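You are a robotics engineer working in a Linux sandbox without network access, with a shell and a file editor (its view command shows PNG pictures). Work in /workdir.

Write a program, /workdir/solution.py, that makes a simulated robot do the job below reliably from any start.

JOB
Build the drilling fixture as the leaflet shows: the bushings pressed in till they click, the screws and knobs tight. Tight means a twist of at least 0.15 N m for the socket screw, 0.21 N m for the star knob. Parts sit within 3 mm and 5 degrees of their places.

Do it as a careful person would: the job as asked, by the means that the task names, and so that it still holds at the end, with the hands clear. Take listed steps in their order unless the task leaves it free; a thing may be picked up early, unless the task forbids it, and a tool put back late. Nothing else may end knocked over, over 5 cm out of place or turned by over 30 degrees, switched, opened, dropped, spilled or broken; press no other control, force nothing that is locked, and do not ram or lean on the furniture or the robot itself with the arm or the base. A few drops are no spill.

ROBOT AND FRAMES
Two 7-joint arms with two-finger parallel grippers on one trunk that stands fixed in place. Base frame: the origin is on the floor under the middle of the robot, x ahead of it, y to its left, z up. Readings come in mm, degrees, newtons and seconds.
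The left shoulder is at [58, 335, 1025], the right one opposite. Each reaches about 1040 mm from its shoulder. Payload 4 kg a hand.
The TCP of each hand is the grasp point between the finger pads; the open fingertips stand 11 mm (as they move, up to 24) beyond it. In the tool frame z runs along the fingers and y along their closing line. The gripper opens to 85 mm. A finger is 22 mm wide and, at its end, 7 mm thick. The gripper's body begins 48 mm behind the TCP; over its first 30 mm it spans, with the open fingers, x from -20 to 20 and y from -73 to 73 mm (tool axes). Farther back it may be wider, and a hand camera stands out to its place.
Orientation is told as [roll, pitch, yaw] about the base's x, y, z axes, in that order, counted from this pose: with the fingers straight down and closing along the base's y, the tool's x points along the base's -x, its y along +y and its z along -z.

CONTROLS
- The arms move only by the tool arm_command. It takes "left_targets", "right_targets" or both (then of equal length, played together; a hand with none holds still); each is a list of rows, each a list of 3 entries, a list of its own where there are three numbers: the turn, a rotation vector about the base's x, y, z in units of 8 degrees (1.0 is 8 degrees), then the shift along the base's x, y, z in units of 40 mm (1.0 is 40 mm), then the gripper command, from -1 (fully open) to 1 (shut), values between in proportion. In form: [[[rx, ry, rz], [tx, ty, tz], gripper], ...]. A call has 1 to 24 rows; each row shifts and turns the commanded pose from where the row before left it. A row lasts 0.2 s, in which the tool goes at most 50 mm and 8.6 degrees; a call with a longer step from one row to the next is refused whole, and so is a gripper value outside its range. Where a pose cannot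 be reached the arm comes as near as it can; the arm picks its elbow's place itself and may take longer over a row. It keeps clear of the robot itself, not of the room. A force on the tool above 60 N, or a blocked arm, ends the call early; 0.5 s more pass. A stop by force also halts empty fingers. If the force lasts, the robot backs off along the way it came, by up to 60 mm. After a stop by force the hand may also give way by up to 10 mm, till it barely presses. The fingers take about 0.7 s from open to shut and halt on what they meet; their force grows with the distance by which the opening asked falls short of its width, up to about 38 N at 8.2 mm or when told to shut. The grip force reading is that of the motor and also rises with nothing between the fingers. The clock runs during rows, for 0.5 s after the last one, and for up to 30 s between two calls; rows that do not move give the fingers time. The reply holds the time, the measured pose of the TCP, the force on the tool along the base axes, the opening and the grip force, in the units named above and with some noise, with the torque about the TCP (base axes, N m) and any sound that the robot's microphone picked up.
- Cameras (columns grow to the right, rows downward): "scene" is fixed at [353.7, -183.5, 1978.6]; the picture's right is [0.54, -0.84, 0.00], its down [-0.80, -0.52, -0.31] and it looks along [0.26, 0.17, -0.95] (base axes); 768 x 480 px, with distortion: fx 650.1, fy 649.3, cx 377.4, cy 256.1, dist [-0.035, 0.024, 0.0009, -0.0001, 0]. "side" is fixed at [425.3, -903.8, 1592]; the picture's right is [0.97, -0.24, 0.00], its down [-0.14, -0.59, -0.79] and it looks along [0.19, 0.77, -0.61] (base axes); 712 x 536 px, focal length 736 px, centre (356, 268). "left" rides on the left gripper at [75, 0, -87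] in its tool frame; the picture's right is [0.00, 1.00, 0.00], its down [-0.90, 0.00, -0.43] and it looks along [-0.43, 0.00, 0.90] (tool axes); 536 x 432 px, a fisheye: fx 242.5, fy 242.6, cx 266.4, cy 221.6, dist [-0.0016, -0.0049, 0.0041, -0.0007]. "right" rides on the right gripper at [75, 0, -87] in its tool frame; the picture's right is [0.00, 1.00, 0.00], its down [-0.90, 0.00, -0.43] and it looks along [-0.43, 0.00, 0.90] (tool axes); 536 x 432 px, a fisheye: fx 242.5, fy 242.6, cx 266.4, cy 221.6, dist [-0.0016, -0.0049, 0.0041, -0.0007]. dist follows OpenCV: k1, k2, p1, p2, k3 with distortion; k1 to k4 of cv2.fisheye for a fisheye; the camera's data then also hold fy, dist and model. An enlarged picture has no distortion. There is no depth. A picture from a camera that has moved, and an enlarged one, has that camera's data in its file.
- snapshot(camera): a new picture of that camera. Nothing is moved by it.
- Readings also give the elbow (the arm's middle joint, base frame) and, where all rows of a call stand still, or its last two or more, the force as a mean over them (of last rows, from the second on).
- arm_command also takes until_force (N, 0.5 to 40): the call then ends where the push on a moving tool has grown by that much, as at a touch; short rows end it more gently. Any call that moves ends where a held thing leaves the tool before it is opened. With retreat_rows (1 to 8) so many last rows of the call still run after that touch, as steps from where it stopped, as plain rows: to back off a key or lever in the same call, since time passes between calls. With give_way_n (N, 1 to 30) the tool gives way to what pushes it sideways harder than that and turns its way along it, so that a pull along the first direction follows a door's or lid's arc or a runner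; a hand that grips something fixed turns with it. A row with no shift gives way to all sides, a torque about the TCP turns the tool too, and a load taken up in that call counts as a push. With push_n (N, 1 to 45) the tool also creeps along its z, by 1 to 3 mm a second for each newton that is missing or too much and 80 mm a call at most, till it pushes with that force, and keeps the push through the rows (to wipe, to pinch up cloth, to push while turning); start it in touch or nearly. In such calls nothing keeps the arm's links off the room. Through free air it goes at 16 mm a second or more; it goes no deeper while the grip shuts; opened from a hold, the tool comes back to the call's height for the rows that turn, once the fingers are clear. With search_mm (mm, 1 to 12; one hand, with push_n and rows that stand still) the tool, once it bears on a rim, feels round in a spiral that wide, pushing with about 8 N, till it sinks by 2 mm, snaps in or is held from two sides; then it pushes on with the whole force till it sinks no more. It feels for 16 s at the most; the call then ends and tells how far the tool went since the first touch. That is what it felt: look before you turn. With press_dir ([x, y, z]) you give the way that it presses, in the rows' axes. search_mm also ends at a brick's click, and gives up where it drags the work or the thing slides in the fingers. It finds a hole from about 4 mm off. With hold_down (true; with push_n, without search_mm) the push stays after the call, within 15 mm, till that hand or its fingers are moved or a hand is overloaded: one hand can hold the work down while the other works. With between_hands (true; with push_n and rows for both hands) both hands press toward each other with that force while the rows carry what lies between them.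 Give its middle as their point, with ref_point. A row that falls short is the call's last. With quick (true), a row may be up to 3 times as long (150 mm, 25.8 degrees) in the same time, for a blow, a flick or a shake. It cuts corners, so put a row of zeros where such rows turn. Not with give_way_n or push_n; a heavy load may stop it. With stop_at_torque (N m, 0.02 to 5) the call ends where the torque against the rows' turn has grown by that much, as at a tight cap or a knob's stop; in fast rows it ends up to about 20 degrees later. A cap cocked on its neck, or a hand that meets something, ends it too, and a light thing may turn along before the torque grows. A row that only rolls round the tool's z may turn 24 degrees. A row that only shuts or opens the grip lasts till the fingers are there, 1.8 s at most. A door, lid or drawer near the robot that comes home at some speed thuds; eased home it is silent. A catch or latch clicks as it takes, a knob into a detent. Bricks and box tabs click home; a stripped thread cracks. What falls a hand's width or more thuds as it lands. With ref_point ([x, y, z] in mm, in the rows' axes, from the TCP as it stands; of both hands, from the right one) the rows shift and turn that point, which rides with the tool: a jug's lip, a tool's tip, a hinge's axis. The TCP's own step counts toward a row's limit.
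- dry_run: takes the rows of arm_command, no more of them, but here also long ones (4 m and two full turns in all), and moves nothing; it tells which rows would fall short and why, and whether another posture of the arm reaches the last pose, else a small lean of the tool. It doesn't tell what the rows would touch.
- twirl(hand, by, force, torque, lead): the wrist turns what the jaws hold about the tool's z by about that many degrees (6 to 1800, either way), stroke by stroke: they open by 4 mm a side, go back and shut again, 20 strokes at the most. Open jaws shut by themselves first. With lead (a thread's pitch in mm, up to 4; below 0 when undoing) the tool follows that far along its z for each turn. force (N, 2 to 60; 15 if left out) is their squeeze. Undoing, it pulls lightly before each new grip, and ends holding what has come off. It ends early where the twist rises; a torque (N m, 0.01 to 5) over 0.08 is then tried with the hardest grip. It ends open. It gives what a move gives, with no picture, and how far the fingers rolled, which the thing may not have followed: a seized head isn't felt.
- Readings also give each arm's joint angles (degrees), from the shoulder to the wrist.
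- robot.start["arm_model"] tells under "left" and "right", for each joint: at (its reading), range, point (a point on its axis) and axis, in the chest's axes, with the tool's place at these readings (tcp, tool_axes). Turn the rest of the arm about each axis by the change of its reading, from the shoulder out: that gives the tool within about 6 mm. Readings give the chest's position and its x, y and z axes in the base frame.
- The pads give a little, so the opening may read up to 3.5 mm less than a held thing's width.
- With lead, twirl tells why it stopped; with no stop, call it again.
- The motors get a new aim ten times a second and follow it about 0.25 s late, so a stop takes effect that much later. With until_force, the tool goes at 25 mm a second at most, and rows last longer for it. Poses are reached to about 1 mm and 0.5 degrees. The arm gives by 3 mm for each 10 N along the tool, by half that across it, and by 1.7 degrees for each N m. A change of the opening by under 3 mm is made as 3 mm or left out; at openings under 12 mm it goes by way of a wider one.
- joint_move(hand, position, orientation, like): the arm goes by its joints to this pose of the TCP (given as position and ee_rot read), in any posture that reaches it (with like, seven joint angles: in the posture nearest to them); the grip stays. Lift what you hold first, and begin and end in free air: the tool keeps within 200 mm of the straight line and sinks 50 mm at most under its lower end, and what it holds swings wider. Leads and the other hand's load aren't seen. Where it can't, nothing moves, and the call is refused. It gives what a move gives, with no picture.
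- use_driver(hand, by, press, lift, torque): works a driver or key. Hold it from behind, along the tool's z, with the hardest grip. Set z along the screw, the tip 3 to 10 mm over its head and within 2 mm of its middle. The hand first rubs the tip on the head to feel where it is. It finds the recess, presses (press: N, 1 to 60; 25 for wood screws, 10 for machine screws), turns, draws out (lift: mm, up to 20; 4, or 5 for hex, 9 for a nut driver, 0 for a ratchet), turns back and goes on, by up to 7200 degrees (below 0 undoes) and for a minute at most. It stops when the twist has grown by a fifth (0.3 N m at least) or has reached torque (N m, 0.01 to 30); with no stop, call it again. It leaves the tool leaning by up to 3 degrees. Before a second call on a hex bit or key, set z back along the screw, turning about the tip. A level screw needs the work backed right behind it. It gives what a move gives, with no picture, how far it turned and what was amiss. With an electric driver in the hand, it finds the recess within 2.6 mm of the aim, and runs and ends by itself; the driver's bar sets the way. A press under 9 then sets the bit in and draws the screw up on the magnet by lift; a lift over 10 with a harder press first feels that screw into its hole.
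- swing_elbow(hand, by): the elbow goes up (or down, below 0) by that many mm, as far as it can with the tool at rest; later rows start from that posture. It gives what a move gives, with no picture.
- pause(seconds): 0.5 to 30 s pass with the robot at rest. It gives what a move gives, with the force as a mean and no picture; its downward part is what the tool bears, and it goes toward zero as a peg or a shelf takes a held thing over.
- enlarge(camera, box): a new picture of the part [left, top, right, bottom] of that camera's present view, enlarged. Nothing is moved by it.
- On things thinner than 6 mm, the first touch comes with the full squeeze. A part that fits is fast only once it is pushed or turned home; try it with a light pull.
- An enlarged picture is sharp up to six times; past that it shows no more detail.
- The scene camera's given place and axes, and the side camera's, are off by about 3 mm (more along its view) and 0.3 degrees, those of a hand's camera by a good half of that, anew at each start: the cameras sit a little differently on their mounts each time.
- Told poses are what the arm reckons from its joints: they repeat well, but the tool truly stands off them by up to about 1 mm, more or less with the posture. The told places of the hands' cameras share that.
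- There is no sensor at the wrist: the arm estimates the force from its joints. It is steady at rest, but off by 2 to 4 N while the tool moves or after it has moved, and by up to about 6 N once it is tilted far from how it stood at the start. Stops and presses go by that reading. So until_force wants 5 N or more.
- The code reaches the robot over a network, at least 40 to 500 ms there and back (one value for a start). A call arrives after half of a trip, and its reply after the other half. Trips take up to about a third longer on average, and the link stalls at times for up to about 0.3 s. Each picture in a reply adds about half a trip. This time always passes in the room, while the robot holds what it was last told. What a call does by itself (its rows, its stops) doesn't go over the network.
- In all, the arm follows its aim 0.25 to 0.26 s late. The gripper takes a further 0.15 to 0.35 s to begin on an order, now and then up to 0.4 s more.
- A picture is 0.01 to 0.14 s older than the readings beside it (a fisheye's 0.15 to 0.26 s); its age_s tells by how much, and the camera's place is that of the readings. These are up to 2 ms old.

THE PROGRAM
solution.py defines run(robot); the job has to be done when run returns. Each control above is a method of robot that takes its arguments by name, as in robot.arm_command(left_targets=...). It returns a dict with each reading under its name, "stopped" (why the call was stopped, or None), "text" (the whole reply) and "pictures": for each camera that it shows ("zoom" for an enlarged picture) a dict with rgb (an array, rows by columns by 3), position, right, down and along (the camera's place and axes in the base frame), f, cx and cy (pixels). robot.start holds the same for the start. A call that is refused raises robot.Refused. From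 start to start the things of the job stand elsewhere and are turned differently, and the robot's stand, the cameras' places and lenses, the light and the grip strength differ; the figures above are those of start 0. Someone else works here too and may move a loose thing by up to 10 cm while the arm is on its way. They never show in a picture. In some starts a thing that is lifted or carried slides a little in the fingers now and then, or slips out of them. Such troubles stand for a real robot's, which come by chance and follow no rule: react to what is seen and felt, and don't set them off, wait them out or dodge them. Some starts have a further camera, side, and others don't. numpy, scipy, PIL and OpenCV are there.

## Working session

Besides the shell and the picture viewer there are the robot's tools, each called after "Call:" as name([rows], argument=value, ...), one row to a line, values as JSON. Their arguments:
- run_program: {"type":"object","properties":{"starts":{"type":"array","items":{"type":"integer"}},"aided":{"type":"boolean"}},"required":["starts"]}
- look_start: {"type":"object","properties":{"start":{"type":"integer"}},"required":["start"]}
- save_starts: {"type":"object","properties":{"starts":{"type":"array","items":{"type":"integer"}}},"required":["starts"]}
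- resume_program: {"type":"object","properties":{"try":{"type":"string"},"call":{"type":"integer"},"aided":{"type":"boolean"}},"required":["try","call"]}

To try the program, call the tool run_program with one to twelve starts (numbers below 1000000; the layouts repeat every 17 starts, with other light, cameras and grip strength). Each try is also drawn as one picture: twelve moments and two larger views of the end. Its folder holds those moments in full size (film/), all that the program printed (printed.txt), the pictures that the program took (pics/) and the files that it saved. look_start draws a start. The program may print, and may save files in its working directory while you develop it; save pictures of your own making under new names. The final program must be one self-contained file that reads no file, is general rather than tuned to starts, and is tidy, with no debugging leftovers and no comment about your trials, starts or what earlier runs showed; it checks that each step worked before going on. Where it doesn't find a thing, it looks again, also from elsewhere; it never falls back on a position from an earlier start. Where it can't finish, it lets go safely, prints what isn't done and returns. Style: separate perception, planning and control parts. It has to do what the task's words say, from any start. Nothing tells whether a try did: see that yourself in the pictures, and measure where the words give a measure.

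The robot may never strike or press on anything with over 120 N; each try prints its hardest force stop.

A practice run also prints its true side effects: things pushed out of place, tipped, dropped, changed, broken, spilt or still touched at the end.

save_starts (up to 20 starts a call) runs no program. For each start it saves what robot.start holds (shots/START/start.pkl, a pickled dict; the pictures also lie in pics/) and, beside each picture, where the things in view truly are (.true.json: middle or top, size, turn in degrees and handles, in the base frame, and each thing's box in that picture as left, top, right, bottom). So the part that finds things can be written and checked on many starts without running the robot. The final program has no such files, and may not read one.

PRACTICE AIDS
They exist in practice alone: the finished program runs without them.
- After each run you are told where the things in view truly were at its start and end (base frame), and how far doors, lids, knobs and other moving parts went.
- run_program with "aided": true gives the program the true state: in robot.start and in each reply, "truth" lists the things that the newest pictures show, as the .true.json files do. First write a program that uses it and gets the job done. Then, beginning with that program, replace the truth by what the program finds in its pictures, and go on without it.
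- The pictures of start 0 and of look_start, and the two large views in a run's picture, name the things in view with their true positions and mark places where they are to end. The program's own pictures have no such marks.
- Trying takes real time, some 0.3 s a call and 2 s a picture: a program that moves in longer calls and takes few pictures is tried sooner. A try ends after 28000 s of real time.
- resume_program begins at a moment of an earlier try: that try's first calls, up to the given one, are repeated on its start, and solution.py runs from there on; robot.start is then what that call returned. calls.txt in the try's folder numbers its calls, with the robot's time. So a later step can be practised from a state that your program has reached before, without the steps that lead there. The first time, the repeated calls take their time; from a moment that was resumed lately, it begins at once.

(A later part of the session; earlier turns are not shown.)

```bash
cd /workdir && sed -n 1,270p src/d_planning.py
```

```text
# ======================================================================================
# Planning: reach, room, grasps, routes and viewpoints
# ======================================================================================

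FINGERS_DOWN = np.diag([-1.0, 1.0, -1.0])
CAMERA_IN_TOOL = np.array([75, 0, -87.5])
HOVER = 45      # height over a grasp from which the hand goes straight down


class Arm:
    """Kinematics of one arm with its elbow held up. Poses may come stacked."""
    UPPER, FORE, HAND, REACH = 421.0, 314.4, 309.5, 724.0

    def __init__(self, name, chest):
        self.name = name
        self.side = 1 if name == "left" else -1
        self.shoulder = np.asarray(chest) + (60, 330 * self.side, 0)
        self.rest = self.aimed(self.shoulder + (260, 270 * self.side, 55), -UP, 0)

    def wrist(self, poses):
        return poses[..., :3, 3] - self.HAND * poses[..., :3, 2]

    def elbow(self, poses, outward=0.27):
        reach = self.wrist(poses) - self.shoulder
        span = np.minimum(np.linalg.norm(reach, axis=-1, keepdims=True), self.REACH + 10)
        ahead = unit(reach)
        up = unit(UP - ahead * ahead[..., 2:])
        along = (self.UPPER ** 2 - self.FORE ** 2 + span ** 2) / (2 * span)
        out = np.sqrt(np.maximum(self.UPPER ** 2 - along ** 2, 1))
        return self.shoulder + along * ahead + out * unit(up + outward * self.side * np.cross(up, ahead))

    def joints(self, poses):
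        elbow, z, s = self.elbow(poses), poses[..., :3, 2], self.side
        upper, fore = unit(elbow - self.shoulder), unit(self.wrist(poses) - elbow)
        second, fourth, sixth = unit(np.cross(UP, upper)), unit(np.cross(upper, fore)), unit(np.cross(fore, z))
        return np.stack([-s * np.degrees(np.arctan2(upper[..., 1], upper[..., 0])), angle_between(UP, upper),
                         s * signed_angle(second, fourth, upper), angle_between(upper, fore),
                         s * signed_angle(fourth, sixth, fore), angle_between(fore, z),
                         s * signed_angle(sixth, -poses[..., :3, 1], z)], axis=-1)

    def untwisted(self, position, z):
        """The tool's x at which the last joint is about in the middle of its range."""
        outward = unit((position - self.HAND * z - self.shoulder) * (1, 1, 0))
        return outward - (z - UP) * np.sum(outward * z, axis=-1, keepdims=True) / np.maximum(1 - z[..., 2:], 1e-6)

    def twist(self, poses):
        z = poses[..., :3, 2]
        return signed_angle(self.untwisted(poses[..., :3, 3], z), poses[..., :3, 0], z)

    def aimed(self, position, z, twist):
        x = turn(z * twist) @ self.untwisted(position, z)
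        return pose_of(position, np.c_[x, np.cross(z, x), z])

    def strain(self, poses, lift=0):
        """How awkward poses are, also when raised by lift; inf where the arm cannot take them."""
        wrist = self.wrist(poses) - self.shoulder
        span = np.maximum(np.linalg.norm(wrist, axis=-1), np.linalg.norm(wrist + lift * UP, axis=-1))
        lean, twist = angle_between(poses[..., :3, 2], -UP), np.abs(self.twist(poses))
        joints = np.abs(self.joints(poses))
        droop = joints[..., 5] * np.cos(np.radians(joints[..., 4]))     # near 0 the wrist may flip over
        inward = -self.side * wrist[..., 1]
        possible = ((span < self.REACH) & (wrist[..., 0] > 190) & (inward < 480) & (lean < 62) & (twist < 140)
                    & (droop > 8) & (joints[..., 5] < 108) & (joints[..., 6] < 155) & (joints[..., 3] < 135))
        cost = ((lean / 45) ** 2 + (twist / 150) ** 2 + ramp(span, 690, 750) + 1.5 * ramp(inward, 280, 480)
                + ramp(droop, 25, 0) + ramp(joints[..., 5], 90, 120) + ramp(joints[..., 6], 115, 165))
        return np.where(possible, cost, np.inf)

    def within_reach(self, pose):
        """The pose, leaned toward the shoulder as far as the arm needs it."""
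        for _ in range(40):
            toward = self.shoulder - self.wrist(pose)
            if length(toward) <= self.REACH + 2:
                break
            pose = turned(pose, turn(0.7 * unit(np.cross(toward, pose[:3, 2]))))
        return pose

    def skeleton(self, pose, elbow=None):
        """Points along the arm, all of which lies within some 55 mm of them; an unknown elbow may swing out."""
        wrist = self.wrist(pose)
        elbows = [self.elbow(pose, outward) for outward in (0, 1.2)] if elbow is None else [elbow]
        links = [np.linspace(end, elbow, 8) for elbow in elbows for end in (self.shoulder, wrist)]
        hand = apply(pose, [(0, 0, -30), (0, 25, -60), (0, -25, -60), (55, 0, -100)])
        return np.concatenate([*links, np.linspace(wrist, hand[0], 7), hand])


@lru_cache(maxsize=None)
def feelers(gap):
    """Points all over the hand, and the extra room that each wants."""
    solids = gripper(gap).shape.solids
    rules = [(2.5, 0)] * 2 + [(4, 0.5)] * 2 + [(8, 3)] * 2 + [(14, 9)] * (len(solids) - 6)
    clouds = [solid.skin(spacing) for solid, (spacing, _) in zip(solids, rules)]
    return np.concatenate(clouds), np.repeat([extra for _, extra in rules], [len(c) for c in clouds])


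def room(points, world, extra=0.0, enough=30.0):
    """The least distance of points from the things of the world, up to a distance that is enough."""
    extra = np.broadcast_to(extra, len(points))
    least = enough
    for thing in world.things:
        shape, margin = thing.kind.shape, max(least, 0) + extra.max()
        near = ((points - thing.middle) ** 2).sum(axis=1) < (shape.radius + margin) ** 2
        local, wanted = apply(inverse(thing.pose), points[near]), extra[near]
        for solid in shape.solids if len(local) else ():
            close = np.flatnonzero(local[:, 2] < solid.bounds[1][2] + margin)
            close = close[((local[close] > solid.bounds[0] - margin)
                           & (local[close] < solid.bounds[1] + margin)).all(axis=1)]
            if len(close):
                least = min(least, (solid.distance(local[close]) - wanted[close]).min())
    return least


def hand_room(pose, gap, world, enough=30.0, caution=1.0):
    points, extra = feelers(round(gap))
    return room(apply(pose, points), world, caution * extra, enough)


def arm_room(arm, pose, other):
    """The room between an arm and the skeleton of the other one."""
    return np.linalg.norm(arm.skeleton(pose)[:, None] - other, axis=2).min() - 125


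def plan_route(arm, start, goal, gap, load, world, other):
    """A path up, across and down that goes no higher than need be, or None; load is points in the tool frame."""
    wanted = 12.0 if len(load) else 25.0

    def room_at(pose):
        around_load = room(apply(pose, load), world, 0, wanted) if len(load) else wanted
        return min(hand_room(pose, gap, world, wanted), around_load, arm_room(arm, pose, other))

    def leg(a, b):
        twists = arm.twist(a), arm.twist(b)
        bend = turn_vector(swing(a[:3, 2], b[:3, 2]))
        count = int(max(pose_gap(a, b)[0] / 24, (length(bend) + abs(twists[1] - twists[0])) / 7)) + 1
        poses = [arm.within_reach(arm.aimed(a[:3, 3] + t * (b - a)[:3, 3], turn(t * bend) @ a[:3, 2],
                                            np.interp(t, (0, 1), twists)))
                 for t in np.arange(1, count) / count]
        return [pose for p, q in zip([a] + poses, poses + [b]) for pose in line(p, q, 45, 8.3)]

    needed = min(room_at(start), room_at(goal)) - 1
    best, most = None, -np.inf
    for rise in (None, 0, 15, 30, 50, 75, 100, 130, 170, 220):
        corners = [start, goal]
        if rise is not None:
            top = max(start[2, 3], goal[2, 3]) + rise
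            corners[1:1] = [arm.within_reach(shifted(p, (top - p[2, 3]) * UP)) for p in corners if p[2, 3] < top - 1]
        path = [pose for a, b in zip(corners, corners[1:]) for pose in leg(a, b) + [b]][:-1]
        if arm.joints(np.array(path))[:, 5].max() > 113:
            continue
        least = min(room_at(pose) for pose in path)
        if least >= needed:
            return path
        if least > most:
            best, most = path, least
    return best if most > min(4, needed - 4) else None


def bearing(azimuth, slope):
    """The direction that lies so many degrees off the vertical, toward an azimuth."""
    return turn(azimuth * UP) @ turn(slope * EY) @ UP


def viewpoints(arm, start, target, radius, dislike, world, other, screens=(), twists=range(-120, 121, 30)):
    """Distinct tool poses from which the hand camera sees a ball around a target, the best first.

    dislike(direction) is the cost of looking from that direction; screens may hide the target."""
    directions = [bearing(azimuth, slope) for slope in (15, 30, 45, 60, 70) for azimuth in range(0, 360, 20)]
    sights = [unit((-0.2, aside, 1)) for aside in ((0, 0.5, -0.5) if radius < 60 else (0,))]
    poses, costs = [], []
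    for direction in sorted(directions, key=dislike)[:45]:
        starts = target + 12 * direction + np.r_[np.eye(3), -np.eye(3)] * 4
        hidden = np.isfinite(World(screens).cast(starts, starts + 190 * direction)[0]).mean()
        for twist, sight in itertools.product(twists, sights):
            rotation = arm.aimed(target, -UP, twist)[:3, :3]
            rotation = swing(rotation @ sight, -direction) @ rotation
            for further in (0, 50, 110):
                eye = target + (175 + 0.8 * radius + further) * direction
                poses.append(pose_of(eye - rotation @ CAMERA_IN_TOOL, rotation))
                costs.append(dislike(direction) + 6 * hidden + further / 100 + 0.3 * abs(sight[1]))
    poses = np.array(poses)
    costs = costs + 0.4 * arm.strain(poses) + np.abs(arm.twist(poses) - arm.twist(start)) / 250
    offered = []
    for margin, count in ((70, 250), (25, len(poses))):
        for pose in poses[np.argsort(costs)[:min(count, np.isfinite(costs).sum())]]:
            if (all(length(arm.wrist(pose) - wrist) > 90 for wrist in offered)
                    and arm_room(arm, pose, other) > margin and hand_room(pose, 85, world) > 25):
                offered.append(arm.wrist(pose))
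                yield pose


@dataclass(eq=False)
class Grasp:
    tool: np.ndarray        # the tool's pose in the part's frame
    width: float
    opening: float
    cost: float
    exact: bool = True      # whether the part can be fitted from this grasp
    caution: float = 1.0    # the share of the hand's usual extra room that is kept


@lru_cache(maxsize=None)
def grasps_of(kind):
    """The grasps in which the pads lie square to a part; the hand may lean about their closing line."""
    across, _, height = kind.shape.size

    def grasp(point, rotation, width, aside, depth, cost):
        rotation = rotation @ FINGERS_DOWN
        tool = pose_of(point - rotation @ (aside, 0, tip_reach(width) - depth), rotation)
        return Grasp(tool, width, width + 9, cost)

    leans = range(-170, 181, 10)
    if not kind.small:
        return [grasp((0, along, height / 2), turn(lean * EX) @ turn(side * UP), across, 0, depth,
                      (along / 45) ** 2 + abs(depth - 4) / 5 + abs(lean) / 60)
                for lean in range(-40, 41, 10) for side in (90, -90)
                for along in (0, 20, -20, 45, -45) for depth in (4, 2, 0, -2)]
    if kind is KNOB:
        return [grasp(18 * UP, turn(spin * UP) @ turn(lean * EY), width, 0, depth, cost + abs(depth - 7) / 5)
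                for lean in leans for spin, width, cost in ((0, 31.1, 0), (30, 36, 1)) for depth in (7, 4)]
    head = kind.shape.solids[0].bounds[1][2] / 2 * UP
    return [grasp(head, turn(lean * EY), across, aside, depth, (aside / 12) ** 2 + ((5.5 - depth) / 4) ** 2)
            for lean in leans for aside in (0, 4, -4, 7, -7) for depth in (5.2, 3.8, 2.8, 1.5)]


def rough_grasps(kind, pose, arms, clearance):
    """Pinches of a part askew, which serve only to get it out of an awkward spot; the best come first.

    The fingertips stay by a clearance above the part's lowest point."""
    middle = apply(pose, kind.shape.middle)
    surface = kind.shape.points if kind.small else kind.shape.solids[0].skin(2.5)
    points = apply(pose, surface[np.abs(surface[:, 1]) < 36]) - middle
    heading = np.degrees(np.arctan2(pose[1, 1], pose[0, 1]))
    yaws = np.arange(0, 360, 6) if kind.small else (heading, heading + 180)
    tools = np.array([pose_of(middle, turn(yaw * UP) @ turn(roll * EX) @ turn(lean * EY) @ FINGERS_DOWN)
                      for yaw in yaws for roll in range(-24, 25, 8 if kind.small else 3)
                      for lean in range(-48, 49, 8)])
    strains = np.min([arm.strain(tools, HOVER) for arm in arms], axis=0)
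    asides = np.arange(-21, 21.1, 1.5)
    found = []
    for rotation, strain in zip(tools[np.isfinite(strains), :3, :3], strains[np.isfinite(strains)]):
        local, up = points @ rotation, rotation[2]

        def extent(among, y=local[:, 1]):
            return np.where(among, y, 99).min(axis=1), np.where(among, y, -99).max(axis=1)

        beside = np.abs(local[:, 0] - asides[:, None]) - 11
        low, high = extent(beside < 2.5 + 4 * abs(up[0]))
        centres, openings = (low + high) / 2, high - low + 5
        depths = (points[:, 2].min() + clearance - asides * up[0] - centres * up[1]
                  + 11 * abs(up[0]) + (openings / 2 + 7) * abs(up[1])) / up[2]
        off_pad = np.maximum(beside, local[:, 2] - depths[:, None])
        low, high = extent(off_pad < 0)
        touches = [(off_pad < 0) & (np.abs(local[:, 1] - y[:, None]) < 0.3) for y in (low, high)]
        first, second = (touch @ local / np.maximum(touch.sum(axis=1, keepdims=True), 1) for touch in touches)
        slants = angle_between(second - first, EY)
        wedge = np.ptp(extent(off_pad < 1.5), axis=0) - (high - low)
        margin = np.minimum(np.abs(high - low - np.ptp(extent(off_pad < -1.5), axis=0)), 2)
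        costs = (1 + (slants / 18) ** 2 + wedge + 0.7 * margin + (asides / 20) ** 2) * (0.8 + (high - low) / 60)
        for i in np.flatnonzero((high - low > 7) & (slants < 28) & (wedge < 1.1)):
            width = high[i] - low[i]
            tool = pose_of(middle + rotation @ (asides[i], centres[i], depths[i] - tip_reach(width)), rotation)
            found.append((costs[i] + strain, Grasp(inverse(pose) @ tool, width, openings[i], costs[i], False)))
    return sorted(found, key=lambda entry: entry[0])


def crowding(tool, grasp, world):
    """The cost of what stands around the fingers in a grasp and on the way down to it."""
    if any(hand_room(tool, gap, world, 1, grasp.caution) < 0.7 for gap in (grasp.opening, grasp.width)):
        return np.inf
    around = min(hand_room(shifted(tool, lift * UP), grasp.opening, world, 5, grasp.caution) for lift in (4, 25, HOVER))
    return np.inf if around < 0.7 else 2.5 * float(ramp(around, 4.5, 0.7)) ** 2
```

```bash
cd /workdir && sed -n 271,500p src/d_planning.py
```

```text
def roomy_rough_grasps(thing, world, arms, count=12):
    """The best rough grasps that have room; failing those, higher ones and ones with little room to spare."""
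    kept = []
    for clearance, caution in ((1, 1), (3, 1), (1.5, 0.15), (3.5, 0.15)):
        for cost, grasp in rough_grasps(thing.kind, thing.pose, arms, clearance)[:12000]:
            if len(kept) == count and cost > kept[-1][0]:
                break
            grasp.caution = caution
            cost += crowding(thing.pose @ grasp.tool, grasp, world)
            if np.isfinite(cost):
                kept = sorted(kept + [(cost, grasp)], key=lambda entry: entry[0])[:count]
        if len(kept) > 2:
            break
    return [grasp for _, grasp in kept]


class Station:
    """A pose of a part, and the ways in which each arm can have each grasp on the part there."""

    def __init__(self, kind, pose, grasps, world, fitting=False, tried=()):
        self.grasps, self.world, self.fitting, self.tried = grasps, world, fitting, tried
        step = 15 if kind.symmetry == 0 or (fitting and kind.small) else kind.symmetry
        self.likes = np.array([pose @ pose_of(rotation=turn(spin * UP)) for spin in range(0, 360, step)])
        self.floor = apply(pose, kind.shape.corners)[:, 2].min()
        self.tables, self.known = {}, {}

    def strains(self, arm):
        """The arm's strain for each grasp and each of the part's like poses; what was tried in vain costs more."""
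        if arm not in self.tables:
            tools = self.likes @ np.array([grasp.tool for grasp in self.grasps])[:, None]
            lowest = tools[..., 2, 3] + 23 * tools[..., 2, 2] - 11 * np.abs(tools[..., 2, :2]).sum(axis=-1)
            usable = (tools[..., 2, 2] < -0.5) & (lowest > self.floor - 3)
            usable &= np.array([[grasp.exact or not self.fitting] for grasp in self.grasps])
            tools = tools[usable]
            repeats = sum((np.linalg.norm((tools - tool)[:, :3], axis=1) < (0.3, 0.3, 0.3, 40)).all(axis=1)
                          for tool in self.tried)
            self.tables[arm] = np.full(usable.shape, np.inf)
            self.tables[arm][usable] = arm.strain(tools, HOVER) + 2 * np.abs(tools[:, 2, 1]) + 0.6 * repeats
        return self.tables[arm]

    def access(self, arm, index):
        """The cost and the tool pose of the best way to have a grasp here."""
        if (arm, index) not in self.known:
            grasp, strains = self.grasps[index], self.strains(arm)[index]
            best = np.inf, None
            for like in np.argsort(strains)[:10]:
                if strains[like] >= best[0] - 0.2:
                    break
                tool = self.likes[like] @ grasp.tool
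                best = min(best, (strains[like] + crowding(tool, grasp, self.world), tool), key=lambda way: way[0])
            self.known[arm, index] = best
        return self.known[arm, index]


@dataclass
class Transfer:
    """One pick and one put."""
    cost: float = np.inf
    arm: Arm = None
    grasp: Grasp = None
    pick: np.ndarray = None
    put: np.ndarray = None
    fitting: bool = False


def transfer_bounds(arm, source, target):
    return (source.strains(arm).min(axis=1) + target.strains(arm).min(axis=1)
            + [grasp.cost for grasp in source.grasps])


def best_transfer(arms, source, target, limit=np.inf):
    options = sorted((bound, index, arm.name, arm) for arm in arms
                     for index, bound in enumerate(transfer_bounds(arm, source, target)) if bound < limit)
    best = Transfer()
    for bound, index, _, arm in options:
        if bound >= best.cost:
            break
        first, second = (target, source) if target.fitting else (source, target)
        if np.isfinite(first.access(arm, index)[0]):
            cost = source.grasps[index].cost + first.access(arm, index)[0] + second.access(arm, index)[0]
            if cost < best.cost:
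                best = Transfer(cost, arm, source.grasps[index], source.access(arm, index)[1],
                                target.access(arm, index)[1], target.fitting)
    return best


def resting_places(kind, world, arms):
    """Poses in which a part could be laid down, a few handy spots for each way of lying.

    Small parts go on the board; long ones also on its two rests or on the bench beside it."""

    def grid(x, y, z, step=10):
        axes = np.arange(x[0], x[1] + 1, step), np.arange(y[0], y[1] + 1, step), z
        return apply(world.the(BOARD).pose, np.stack(np.meshgrid(*axes), axis=-1).reshape(-1, 3))

    ground = grid((-280, 280), (-460, 620), 0, 6)
    heights = world.height_under(ground)
    keel = np.outer([0] if kind.small else np.linspace(-112, 112, 17), EY)
    areas = [grid((-125, 125), (-305, 305), 0), grid((-20, 20), (190, 250), 7), grid((-100, 130), (390, 470), -9)]
    for spots in areas[:1] if kind.small else areas:
        taken = cKDTree(ground[heights > spots[0, 2] + 2, :2])
        far = np.array([np.linalg.norm((spots - arm.shoulder)[:, :2], axis=1) for arm in arms])
        costs = np.abs(np.r_[far, far.max(axis=0, keepdims=True)] - 600)
        for tilt, yaw in itertools.product(kind.tilts, (90, 270) if spots is areas[1] else range(0, 360, 30)):
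            if tilt % 180 == 0 and yaw >= max(kind.symmetry, 1):
                continue
            rotation = turn(yaw * UP) @ turn(tilt * EX)
            spare = taken.query((spots[:, None] + keel @ rotation.T)[..., :2])[0].min(axis=1) - (44 if kind.small else 33)
            free = np.flatnonzero(spare > 0)
            for spot in {free[(cost - 2 * np.minimum(spare, 20))[free].argmin()] for cost in costs if len(free)}:
                yield world.settle(kind, pose_of(spots[spot] - rotation @ kind.shape.middle, rotation))


def plan_transfer(thing, seat, world, arms, keep_free=(), tried=()):
    """The next transfer toward a seat: straight there, or to a place from which that goes better.

    Without a seat the part is only moved off the things in keep_free. tried holds tool poses to be shunned."""
    kind, world = thing.kind, world.without(thing)
    crowded = World(world.things + list(keep_free))
    if kind.symmetry == 0 and abs(thing.pose[2, 2]) < 0.95:
        level = unit(np.cross(UP, thing.pose[:3, 2]))
        thing.pose = pose_of(thing.pose[:3, 3], np.c_[level, np.cross(thing.pose[:3, 2], level), thing.pose[:3, 2]])
    grasps = grasps_of(kind)
    source = Station(kind, thing.pose, grasps, world, tried=tried)
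    goal = None if seat is None else Station(kind, seat, grasps, world, True, tried)
    best = Transfer() if seat is None else best_transfer(arms, source, goal)
    detour, least = 2.5, best.cost
    if least < detour + 1.5:
        return best
    lifts = grasps + roomy_rough_grasps(thing, world, arms)
    source = Station(kind, thing.pose, lifts, world, tried=tried)

    def bound(a, b):
        return 0 if b is None else min(transfer_bounds(arm, a, b).min() for arm in arms)

    stops = []
    for pose in resting_places(kind, crowded, arms):
        arrival, departure = Station(kind, shifted(pose, 2 * UP), lifts, crowded), Station(kind, pose, grasps, crowded)
        dead_end = 20 - 5 * pose[2, 2] + (3 - 3 * pose[1, 1]) * (kind.symmetry == 360)
        stops.append((bound(source, arrival) + min(bound(departure, goal), dead_end), arrival, departure, dead_end))
    for rank, (estimate, arrival, departure, dead_end) in enumerate(sorted(stops, key=lambda stop: stop[0])):
        if detour + estimate >= least or (rank > 12 and least < 16):
            break
        first = best_transfer(arms, source, arrival, least - detour)
        if detour + first.cost < least:
            onward = 0 if goal is None else min(best_transfer(arms, departure, goal).cost, dead_end)
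            if detour + first.cost + onward < least:
                best, least = first, detour + first.cost + onward
    return best


def plan_put_aside(arm, thing, grasp, origin, world):
    """The tool pose at which a held part can be laid on free board or back at its origin, or None."""
    world = world.without(thing)
    for drop in (2, 7, 14):
        stations = [Station(thing.kind, shifted(pose, drop * UP), [grasp], world)
                    for pose in [origin, *resting_places(thing.kind, world, [arm])]]
        cost, tool = min((s.access(arm, 0) for s in stations), key=lambda way: way[0], default=(np.inf, None))
        if np.isfinite(cost):
            return tool
    return None


def upright_like(pose, seat, kind):
    """The pose in a seat that takes the least turning of a part."""
    if kind.small:
        return pose_of(seat[:3, 3], swing(pose[:3, 2], seat[:3, 2]) @ pose[:3, :3])
    likes = [seat @ pose_of(rotation=turn(spin * UP)) for spin in range(0, 360, kind.symmetry)]
    return min(likes, key=lambda like: pose_gap(like, pose)[1])


def plan_work_place(world, arms):
    """The nearest pose of the base at which an upright hand reaches every seat with ease."""
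    base, board = world.the(BASE).pose, World([world.the(BOARD)])
    plate = BASE.shape.points[BASE.shape.owner == 0] * (1, 1, 0) + 5 * UP

    def cost(shift):
        pose = shifted(base, shift)
        span = max(min(length((seat.pose(pose)[:3, 3] - arm.shoulder)[:2]) for arm in arms) for seat in SEATS)
        return length(shift) + abs(shift[1]) + 10 * max(span - 692, 0) + 300 * (4 - room(apply(pose, plate), board, 0, 4))

    return shifted(base, min(((x, y, 0) for x in range(0, -200, -5) for y in range(-30, 31, 10)), key=cost))


def free_runs(thing, world):
    """Shifts after which a part still has room for a finger before it, those toward the robot first."""
    ways = [side * unit(thing.pose[:3, 0] * (1, 1, 0)) for side in (1, -1)]
    if thing.kind.small:
        ways = np.c_[circle(12), np.zeros(12)]
    points, others = apply(thing.pose, thing.kind.shape.points) + 3 * UP, world.without(thing)
    farthest = 52 if thing.kind.small else 124
    for way in sorted(ways, key=lambda way: way[0]):
        blocked = next((far for far in range(8, farthest, 4) if room(points + far * way, others) < -1), farthest)
        if blocked > 28 and apply(inverse(world.the(BOARD).pose), thing.middle + blocked * way)[0] > -190:
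            yield (blocked - 24) * way


def plan_push(thing, shift, world, arms):
    """The arm and the first and last pose of shut fingers that push a thing along, or None."""
    way, others = unit(shift), world.without(thing)
    floor = thing.middle[2] - min(thing.kind.shape.size[2], np.ptp(apply(thing.pose, thing.kind.shape.corners)[:, 2])) / 2
    heading = np.degrees(np.arctan2(way[1], way[0]))
    leans = [UP] + [bearing(heading + aside, slope) for aside in range(0, 360, 15) for slope in range(5, 56, 5)]
    options = []
    for lean, yaw in itertools.product(leans, range(0, 360, 90)):
        rotation = swing(UP, lean) @ turn((heading + yaw) * UP) @ FINGERS_DOWN
        options.append(pose_of(thing.middle + tip_reach(0) * lean, rotation))
    options = np.array(options)
    strains = np.array([arm.strain(options, HOVER) for arm in arms]) + np.abs(options[:, :3, 2] @ np.cross(UP, way))
    for _, which, index in sorted((strains[a, i], a, i) for a, i in np.argwhere(np.isfinite(strains))):
        start = shifted(options[index], (floor + 3.5 - apply(options[index], feelers(0)[0])[:, 2].min()) * UP)
        while (spare := hand_room(start, 0, World([thing]), 5)) < 4.5:
            start = shifted(start, (spare - 5) * way)
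        path = np.array([start] + line(start, shifted(start, shift + 5 * way), 8))
        rooms = (hand_room(shifted(pose, lift * UP), 0, others, 3, 0.15) for pose in path for lift in (0, 25, HOVER))
        if np.isfinite(arms[which].strain(path, HOVER)).all() and all(spare > 1.5 for spare in rooms):
            return arms[which], path[0], path[-1]
    return None


def plan_slide(bridge, change, world, arms):
    """The grasp on the mounted bridge by which the base is moved."""
    grasps, around = grasps_of(BRIDGE), world.without(bridge)
    return best_transfer(arms, Station(BRIDGE, bridge.pose, grasps, around),
                         Station(BRIDGE, change @ bridge.pose, grasps, World([world.the(BOARD)])))
```

```bash
cd /workdir && cat src/e_control.py
```

```text
# ======================================================================================
# Control: the hands and the cameras
# ======================================================================================


class Setback(Exception):
    """A step did not come out as it should."""


class Rig:
    """The robot's controls, its latest readings and the count of clicks that it has heard."""

    def __init__(self, robot):
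        self.robot, self.readings, self.clicks = robot, robot.start, 0
        self.at_rest = True
        self.hands = [Hand(self, Arm(name, robot.start["chest position"])) for name in ("left", "right")]
        self.arms = [hand.arm for hand in self.hands]
        self.overhead = Camera(self, "scene")

    def do(self, control, **arguments):
        try:
            reply = getattr(self.robot, control)(**arguments)
        except self.robot.Refused as refusal:
            raise Setback(f"{control} was refused: {refusal}") from None
        if "left_position" in reply:
            self.readings, self.at_rest = reply, control == "pause"
        self.clicks += any(sound in str(reply.get("heard")) for sound in ("snap", "click"))
        return reply

    def come_to_rest(self):
        if not self.at_rest:
            self.do("pause", seconds=0.6)

    def hand_of(self, arm):
        return self.hands[self.arms.index(arm)]


class Camera:
    def __init__(self, rig, name, hand=None):
        self.rig, self.name, self.hand = rig, name, hand
        self.lens = rig.robot.start["pictures"][name]
        self.size = np.array(self.lens["rgb"].shape[1::-1])
        self.mount = self.told_pose(self.lens) if hand is None else inverse(hand.pose) @ self.told_pose(self.lens)
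        self.error = np.eye(4)

    @staticmethod
    def told_pose(picture):
        axes = np.c_[picture["right"], picture["down"], picture["along"]]
        return pose_of(picture["position"], Rotation.from_matrix(axes).as_matrix())

    @property
    def pose(self):
        return (self.mount if self.hand is None else self.hand.pose @ self.mount) @ self.error

    def frame(self, centre, radius):
        """The part of the camera's whole picture that holds a ball."""
        local = apply(inverse(self.pose), centre)
        rim = local + np.c_[circle(12) * radius, np.zeros(12)] @ swing(UP, unit(local)).T
        off_axis = np.radians(np.minimum(angle_between(rim, UP), 85))
        pixels = unit(rim[:, :2]) * self.lens["f"] * (np.tan(off_axis) if self.hand is None else off_axis)[:, None]
        pixels += self.lens["cx"], self.lens["cy"]
        middle, half = (pixels.max(axis=0) + pixels.min(axis=0)) / 2, np.clip(np.ptp(pixels, axis=0) / 2, 40, None)
        return np.clip([middle - half, middle + half], 0, self.size)

    def look(self, centre, radius):
        self.rig.come_to_rest()
        frame = self.frame(centre, radius)
        if np.ptp(frame, axis=0).min() < 30:
            raise Setback(f"the {self.name} camera cannot see that place")
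        picture = self.rig.do("enlarge", camera=self.name, box=frame.ravel().tolist())["pictures"]["zoom"]
        hands = [Thing(gripper(round(max(hand.gap, 0))), hand.pose) for hand in self.rig.hands]
        return View(picture, self.told_pose(picture) @ self.error, centre, hands)

    def look_at(self, thing, margin=14):
        return self.look(thing.middle, thing.kind.shape.radius + margin)


class Hand:
    def __init__(self, rig, arm):
        self.rig, self.arm, self.name = rig, arm, arm.name
        self.opening = min(self.gap, 85)
        self.load = self.grasp = self.origin = None
        self.camera = Camera(rig, arm.name, self)

    def reading(self, name):
        return np.array(self.rig.readings[f"{self.name}_{name}"], float)

    @property
    def pose(self):
        attitude = Rotation.from_euler("xyz", self.reading("ee_rot"), degrees=True)
        return pose_of(self.reading("position"), attitude.as_matrix() @ FINGERS_DOWN)

    @property
    def gap(self):
        return float(self.reading("finger_gap"))

    @property
    def partner(self):
        return next(hand for hand in self.rig.hands if hand is not self)

    @property
    def skeleton(self):
        return self.arm.skeleton(self.pose, self.reading("elbow"))

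    def rows(self, poses):
        squeeze = 1 - 2 * float(self.opening) / 85
        return {f"{self.name}_targets": [
            [(turn_vector(b[:3, :3] @ a[:3, :3].T) / 8).tolist(), ((b - a)[:3, 3] / 40).tolist(), squeeze]
            for a, b in zip([self.pose] + poses, poses)]}

    def follow(self, poses, **options):
        """Moves through poses, one a row, and tells why the move was cut short, if it was."""
        stopped = None
        while poses and not stopped:
            poses = line(self.pose, poses[0], 45, 8.5) + poses[1:]
            stopped = self.rig.do("arm_command", **self.rows(poses[:24]), **options)["stopped"]
            poses = poses[24:]
            if self.load is not None:
                self.load.pose = self.pose @ inverse(self.grasp.tool)
                if not self.holds_something():
                    raise Setback(f"the {self.load.kind.name} is not between the fingers")
        return stopped

    def holds_something(self):
        return self.opening == 0 and self.gap > 5

    def glide(self, goal, pace=20):
        stopped = self.follow(line(self.pose, goal, pace))
        stopped = stopped or next((note for note in self.rig.readings if "out of reach" in note), None)
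        if stopped:
            raise Setback(f"the {self.name} hand was stopped: {stopped}")

    def rise(self, height=HOVER):
        """Goes straight up, slowly at first."""
        start, low = self.pose, shifted(self.pose, min(height, 16) * UP)
        stopped = self.follow(line(start, low, 4) + line(low, self.arm.within_reach(shifted(start, height * UP)), 12))
        if stopped:
            raise Setback(f"the {self.name} hand was stopped: {stopped}")

    def creep(self, goal, pace=2.0, force=8):
        """Moves slowly, stops at a touch, and tells whether the way was free."""
        return not self.follow(line(self.pose, goal, pace), until_force=force)

    def trim(self, goal, point, tolerance=0.35):
        """Goes to a pose nearby, again and again until a point that rides with the tool is on its mark."""
        local = apply(inverse(goal), point)
        for attempt in range(10):
            miss = (apply(self.pose, local) - point) * (1, 1, 0.6)
            if np.linalg.norm(miss, axis=-1).max() < tolerance * (1 + attempt / 12):
                return
            self.glide(goal, 8)

    def set_opening(self, opening):
        self.opening = float(np.clip(opening, 0, 85))
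        if opening > 0:
            self.load = self.grasp = None
        self.follow([self.pose])

    def twirl(self, **arguments):
        """Turns what is between the fingers; tells how far they rolled and whether it has begun to resist."""
        reply = self.rig.do("twirl", hand=self.name, **arguments)
        if reply["stopped"] and "twist" not in reply["stopped"]:
            raise Setback(f"the turning was stopped: {reply['stopped']}")
        return reply["fingers rolled"], bool(reply["stopped"]) or reply["fingers rolled"] < 100 * reply["strokes"]

    def twist_borne(self, angle):
        """Grips, turns clockwise by a small angle and measures the twist that goes away on letting go."""
        opening, start = self.opening, self.pose
        self.set_opening(0)
        self.follow([turned(self.pose, turn(part * angle * start[:3, 2])) for part in (1 / 3, 2 / 3, 1)])
        holding = self.reading("torque")
        self.set_opening(opening)
        return float((self.reading("torque") - holding) @ start[:3, 2])

    def travel(self, goal, world):
        self.travel_to_any([goal], world)

    def travel_to_any(self, goals, world):
        """Goes to the first of some poses to which there is a free route that the arm can follow."""
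        if max(pose_gap(self.pose, goals[0])) < 2:
            return
        path = self.first_route(goals, world)
        if path is None:
            self.rise(130 - hand_room(self.pose, max(self.gap, 0), world.without(self.load), 130))
            self.mend_posture()
            path = self.first_route(goals, world)
        if path is None:
            raise Setback(f"the {self.name} hand has no free way")
        stopped = self.follow(path)
        if stopped or max(pose_gap(self.pose, path[-1])) > 6:
            raise Setback(f"the {self.name} hand did not arrive: {stopped}")

    def first_route(self, goals, world):
        load = [] if self.load is None else apply(inverse(self.grasp.tool), self.load.kind.shape.points[::3])
        for goal in goals:
            path = plan_route(self.arm, self.pose, goal, max(self.gap, 0), load, world.without(self.load),
                              self.partner.skeleton)
            if path is not None and not self.falls_short(path):
                return path
        return None

    def falls_short(self, path):
        marks = path[::-1][::len(path) // 24 + 1][::-1]
        return any("fall short" in note for note in self.rig.do("dry_run", **self.rows(marks)))

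    def mend_posture(self):
        """Tries to bring the elbow back up while the tool stays where it is."""
        with suppress(Setback):
            self.rig.do("joint_move", hand=self.name, position=self.reading("position").tolist(),
                        orientation=self.reading("ee_rot").tolist(), like=self.arm.joints(self.pose).tolist())

    def retire(self, world):
        self.travel(self.arm.rest, world)
        if np.abs(self.reading("joint angles") - self.arm.joints(self.pose))[[1, 3, 4, 5, 6]].max() > 20:
            self.mend_posture()

    def go_to_see(self, target, radius, dislike, world, screens=(), **options):
        poses = list(itertools.islice(viewpoints(self.arm, self.pose, target, radius, dislike, world,
                                                 self.partner.skeleton, screens, **options), 5))
        if not poses:
            raise Setback(f"the {self.name} hand finds no place to look from")
        self.travel_to_any(poses, world)
```

```bash
cd /workdir && cat src/f_lookout.py
```

```text
# ======================================================================================
# The job: keeping track of things, and building the fixture
# ======================================================================================


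def near_to(wanted, weight=0.05):
    return lambda direction: weight * angle_between(direction, wanted)


class Lookout:
    """Points the cameras and keeps the world up to date."""

    def __init__(self, rig, world):
        self.rig, self.world = rig, world
        self.mirages = []

    def nearest_hand(self, point):
        return min(self.rig.hands, key=lambda hand: length(hand.arm.shoulder - point))

    def clear_view(self):
        for hand in self.rig.hands:
            hand.retire(self.world)

    def get_bearings(self):
        """Finds the base, the board and the leaflet, and corrects all cameras on the base."""
        ahead = np.mean([arm.shoulder for arm in self.rig.arms], axis=0) + (650, 0, -275)
        self.world.add(BENCH, pose_of(ahead + 150 * UP))
        self.clear_view()
        base, overview = self.find_base(ahead)
        self.world.things = [Thing(BENCH, shifted(base.pose, -9 * UP))]
        for kind, within in ((BOARD, 160), (LEAFLET, 600)):
            sightings = find(kind, overview, World(self.world.things[:1]), base.middle, within)
            if sightings and sightings[0][0] > 0.45:
                self.world.add(kind, levelled(sightings[0][1]))
            elif kind is BOARD:
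                raise Setback("the parts board is nowhere to be seen")
        self.world.things.append(base)
        seen = [self.calibrate(hand) for hand in self.rig.hands]
        correction = shifted(seen[0], (seen[1] - seen[0])[:3, 3] / 2) @ inverse(base.pose)
        overhead = self.rig.overhead
        overview.camera = correction @ overview.camera
        overhead.error = inverse(overhead.mount) @ overview.camera
        base.pose = correction @ base.pose
        for thing, depth in zip(self.world.things[1:-1], (0, 9)):
            guess = correction @ thing.pose
            sight = guess[:3, 3] - overview.eye
            guess = shifted(guess, sight * (base.pose[2, 3] - depth - guess[2, 3]) / sight[2])
            thing.pose = fit(thing.kind, guess, [overhead.look_at(thing)], spread((6, 6, 0), 0, 2), 12, [base])
        self.world.the(BENCH).pose = shifted(self.world.the(BOARD).pose, -9 * UP)

    def find_base(self, ahead):
        overhead = self.rig.overhead
        for height in (0, 45, -45, 90, -90):
            overview = overhead.look(ahead, 900)
            bench = World([Thing(BENCH, pose_of(ahead + height * UP))])
            sightings = find(BASE, overview, bench, ahead, 420)
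            if sightings:
                view = overhead.look_at(Thing(BASE, sightings[0][1]))
                poses = [fit(BASE, turned(levelled(sightings[0][1]), turn(flip * UP)), [view],
                             spread((8, 8, 25), 0, 2), 8) for flip in (0, 180)]
                pose = max(poses, key=lambda p: agreement(BASE, p, [view]))
                if agreement(BASE, pose, [view]) > LIKELY:
                    return Thing(BASE, pose), overview
        raise Setback("the fixture's base is nowhere to be seen")

    def calibrate(self, hand):
        """Corrects a hand's camera from views of the base, and tells where that camera has the base."""
        base = self.world.the(BASE)
        toward = hand.arm.shoulder - base.middle
        azimuth = np.degrees(np.arctan2(toward[1], toward[0]))
        cameras, seen = [], []
        for aside, slope, twist in ((0, 15, -100), (75, 45, -30), (-75, 45, 30), (0, 15, 100),
                                    (40, 30, 70), (-40, 30, -70)):
            if len(seen) < 4:
                hand.go_to_see(base.middle, 110, near_to(bearing(azimuth + aside, slope)), self.world, twists=[twist])
                view = hand.camera.look_at(base)
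                pose = fit(BASE, base.pose, [view], spread(8, 0.5, 1), 16)
                if agreement(BASE, pose, [view]) > 0.62:
                    cameras.append(view.camera)
                    seen.append(pose)
        if len(seen) < 3:
            raise Setback(f"the {hand.name} camera does not make out the base")
        hand.camera.error, pose = solve_mount(cameras, seen)
        hand.retire(self.world)
        return pose

    def missing(self, kind):
        return PARTS[kind] - sum(thing.kind is kind for thing in self.world.things)

    def review(self):
        """Checks from overhead that the loose things are where they were, and seeks those that are not."""
        self.review_base()
        for thing in [t for kind in PARTS for t in self.world.loose(kind)]:
            view, others = self.rig.overhead.look_at(thing), self.world.without(thing).things
            if Outline(thing.kind, thing.pose, view, others).share_shown > 0.5:
                pose = fit(thing.kind, thing.pose, [view], spread((2, 2, 0), 1, 2), 4, others)
                if credit(thing.kind, pose, [view], others) < 0.6:
                    self.world.forget(thing)
        wanted = [kind for kind in PARTS if self.missing(kind)]
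        if wanted:
            centres = [c for c in self.tiles(220, 260) if np.ptp(self.rig.overhead.frame(c, 170), axis=0).min() > 60]
            views = [self.rig.overhead.look(centre, 170) for centre in centres]
            for kind in wanted:
                self.take_in(kind, views, self.rig.overhead)

    def review_base(self):
        self.clear_view()
        base = self.world.the(BASE)
        built = [thing for thing in self.world.things if thing.built_in]
        view = self.rig.overhead.look_at(base, 30)
        trust, pose = refit(BASE, base.pose, [view], spread((8, 8, 0), 0, 4), built)
        if trust < LIKELY:
            bench = World([Thing(BENCH, base.pose)])
            trust, pose = max(find(BASE, self.rig.overhead.look_at(base, 160), bench), default=(0, None),
                              key=lambda sighting: sighting[0])
            if trust < 0.45:
                raise Setback("the fixture's base is not where it was")
        self.note_base(pose)

    def note_base(self, pose):
        """Takes a sighting of the base as its new place if it has plainly moved."""
        known = self.world.the(BASE).pose
        pose = levelled(shifted(pose, (known - pose)[2, 3] * UP))
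        if mismatch(BASE, pose, known) > 1.5:
            self.world.move_base(pose)

    def tiles(self, depth, width):
        """Points spread over the bench around the board, the nearest to its middle first."""
        points = [(x, y, 0) for x in np.arange(-210 + depth / 2, 230, depth) for y in np.arange(-2, 2.1) * width]
        return apply(self.world.the(BOARD).pose, sorted(points, key=length))

    def take_in(self, kind, views, camera):
        """Adds to the world what the views show of a kind and a closer look bears out."""
        sightings = sorted((s for view in views for s in find(kind, view, self.world)), key=lambda s: -s[0])
        checked, confirmed = [], []
        for trust, pose in sightings:
            middle = apply(pose, kind.shape.middle)
            enough = sum(t > 0.7 for t, _ in confirmed) >= self.missing(kind)
            if trust < 0.35 or enough or len(checked) == self.missing(kind) + 3:
                break
            if all(length((middle - other)[:2]) > min(kind.shape.radius, 25) for other in checked):
                checked.append(middle)
                closer = find(kind, camera.look_at(Thing(kind, pose), 20), self.world, middle, 35)
                confirmed += closer[:1]
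        for trust, pose in sorted(confirmed, key=lambda s: -s[0]):
            thing = Thing(kind, pose)
            doubted = sum(m.kind is kind and length(m.middle - thing.middle) < 10 for m in self.mirages)
            parts = World(t for t in self.world.things if t.kind.small or t.kind is kind)
            if (self.missing(kind) and trust > LIKELY + 0.1 * doubted
                    and room(apply(pose, kind.shape.points), parts) > -2):
                self.world.things.append(thing)

    def search(self, kind):
        """Looks over the bench with the hands' cameras until one such part has turned up."""
        for side, centre in itertools.product((70, -70), self.tiles(220, 210)):
            hand = self.nearest_hand(centre)
            hand.partner.retire(self.world)
            with suppress(Setback):
                hand.go_to_see(centre, 110, near_to(bearing(180 + side, 20)), self.world)
                self.take_in(kind, [hand.camera.look(centre, 170)], hand.camera)
            if self.world.loose(kind):
                return
        raise Setback(f"no {kind.name} is to be seen")

    def views_around(self, thing, hand):
        """Two views of a thing from different sides."""
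        views = []

        def dislike(direction):
            apart = sum(abs(angle_between(direction, view.eye - thing.middle) - 45) for view in views)
            return (apart + 0.5 * abs(angle_between(direction, UP) - 25)) / 15

        for _ in range(2):
            hand.go_to_see(thing.middle, thing.kind.shape.radius, dislike, self.world, self.world.without(thing).things)
            views.append(hand.camera.look_at(thing, 28))
        return views

    def measure(self, thing, hand):
        """Takes the pose of a loose part with the camera of the hand that is to fetch it."""
        kind, others = thing.kind, self.world.without(thing)
        views = self.views_around(thing, hand)
        doubt = spread(3, 6, 6) if kind.small else spread(3, (2, 5), 2, thing.pose[:3, :3])
        starts = [thing.pose] + [pose for _, pose in find(kind, views[0], others, thing.middle, 30)[:2]]
        if not kind.small:
            starts += [start @ pose_of(-4 * UP, turn(roll * EY)) for start in starts for roll in (-18, 18)]
        poses = [fit(kind, start, views, doubt, 5 if kind.small else 8, others.things) for start in starts]
        best = max(poses, key=lambda pose: credit(kind, pose, views, others.things))
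        trust, pose = refit(kind, best, views, doubt, others.things)
        if trust < LIKELY:
            self.world.forget(thing)
            self.mirages.append(thing)
            raise Setback(f"the {kind.name} is not where it was seen")
        thing.pose = self.rested(kind, pose, others)
        if kind.small:
            board = self.world.the(BOARD)
            board.pose = fit(BOARD, board.pose, views, spread((0.3, 0.3, 0), 0, 0), 2, self.world.without(board).things)

    @staticmethod
    def rested(kind, pose, world):
        """A measured pose, put right by the surface under it if it fairly agrees with that or is sunk into it."""
        rest = world.settle(kind, levelled(pose) if angle_between(pose[:3, 2], UP) < 3.5 else pose)
        sunk = apply(pose, kind.shape.corners)[:, 2].min() < apply(rest, kind.shape.corners)[:, 2].min()
        return rest if mismatch(kind, rest, pose) < (4.5 if sunk else 2) else pose

    def confirm(self, thing, hand):
        """A last look from over a grasp; gives the small change that puts the part's pose right."""
        others = self.world.without(thing).things
        view = hand.camera.look_at(thing)
        pose = fit(thing.kind, thing.pose, [view], spread((1, 1, 0), 0, 0.5), 3, others)
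        hidden = Outline(thing.kind, pose, view, others).share_shown < 0.35
        if not hidden and credit(thing.kind, pose, [view], others) < 0.45:
            self.world.forget(thing)
            raise Setback(f"the {thing.kind.name} is no longer where it was")
        return np.eye(4) if hidden else pose @ inverse(thing.pose)

    def measure_load(self, hand, agreed, weight):
        """Finds out how a part sits in the fingers; unless it has plainly slid, the new look has so much weight."""
        thing, axes = hand.load, hand.pose[:3, :3]
        doubt = spread((3, 0.7, 3), (1, 10), 1, axes) if thing.kind.small else spread((4, 0.7, 3), (1, 3), 0.5, axes)
        trust, pose = refit(thing.kind, thing.pose, self.pair_of_views(thing, hand, agreed), doubt,
                            self.world.without(thing).things)
        if trust < 0.45:
            raise Setback(f"the {thing.kind.name} cannot be made out in the fingers")
        if mismatch(thing.kind, pose, thing.pose) < 2:
            pose = blend(thing.pose, pose, weight)
        thing.pose, hand.grasp = pose, replace(hand.grasp, tool=inverse(pose) @ hand.pose)

    def base_seen_by(self, hand):
        """The base's pose as a hand's camera has it from where that hand stands."""
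        base = self.world.the(BASE)
        others = self.world.without(base).things
        view = hand.camera.look_at(base, 0)
        pose = fit(BASE, base.pose, [view], spread((2, 2, 1), 0.15, 0.7), 7, others)
        outline = Outline(BASE, pose, view, others)
        if outline.share_shown < 0.08:
            return base.pose
        if outline.agreement() < 0.6:
            view = hand.camera.look_at(base, 60)
            trust, pose = refit(BASE, pose, [view], spread((12, 12, 0.5), 0.1, 5), others)
            if trust < 0.5:
                raise Setback("the fixture's base is not where it was")
        return pose

    def post_watcher(self, hand, point):
        """Puts the other hand where it sees a point from a second side."""
        own = unit(hand.camera.pose[:3, 3] - point)

        def dislike(direction):
            return 3 * (direction @ own) ** 2 + abs(angle_between(direction, UP) - 58) / 25

        screens = [t for t in self.world.things if t is not hand.load] + [Thing(gripper(round(hand.gap)), hand.pose)]
        hand.partner.go_to_see(point, 59 if hand.load.kind.small else 130, dislike, self.world, screens)

    @staticmethod
    def pair_of_views(thing, hand, agreed):
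        """Views of a thing from both hands; agreed takes the partner's reckoning over into the hand's."""
        views = [hand.camera.look_at(thing), hand.partner.camera.look_at(thing)]
        views[1].camera = agreed @ views[1].camera
        return views

    def seated(self, seat, thing, views, base):
        """The pose over its seat of a part that the views show in that seat, straight or else leaning, or None."""
        kind, others = seat.kind, self.world.without(thing).things
        doubt = spread((0.05, 0.05, 3), 0.2, 12) if kind.small else spread((0.5, 0.5, 2), 1, 0.3)
        guess = upright_like(thing.pose, seat.pose(base, (thing.pose - seat.pose(base))[2, 3]), kind)
        trust, pose = refit(kind, guess, views, doubt, others)
        if kind.small and trust < 0.7:
            leaning = refit(kind, guess, views, spread((1.1, 1.1, 2.5), 3.5, 12), others)
            trust, pose = leaning if leaning[0] > max(trust + 0.15, 0.7) else (trust, pose)
        over = inverse(seat.pose(base)) @ pose
        play = 1 + 1.5 * kind.small * ramp(over[2, 3], 3, 8)
        straight = length(over[:2, 3]) < 2.5 * play and angle_between(over[:3, 2], UP) < 6 * play
        return over if trust > 0.5 and straight and over[2, 3] < seat.entry - 2 else None

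    def inspect(self, seat, thing):
        """Like seated, but from two close views that are taken for the purpose."""
        self.review_base()
        hand = self.nearest_hand(thing.middle)
        views = self.views_around(thing, hand)
        return self.seated(seat, thing, views, self.base_seen_by(hand))
```

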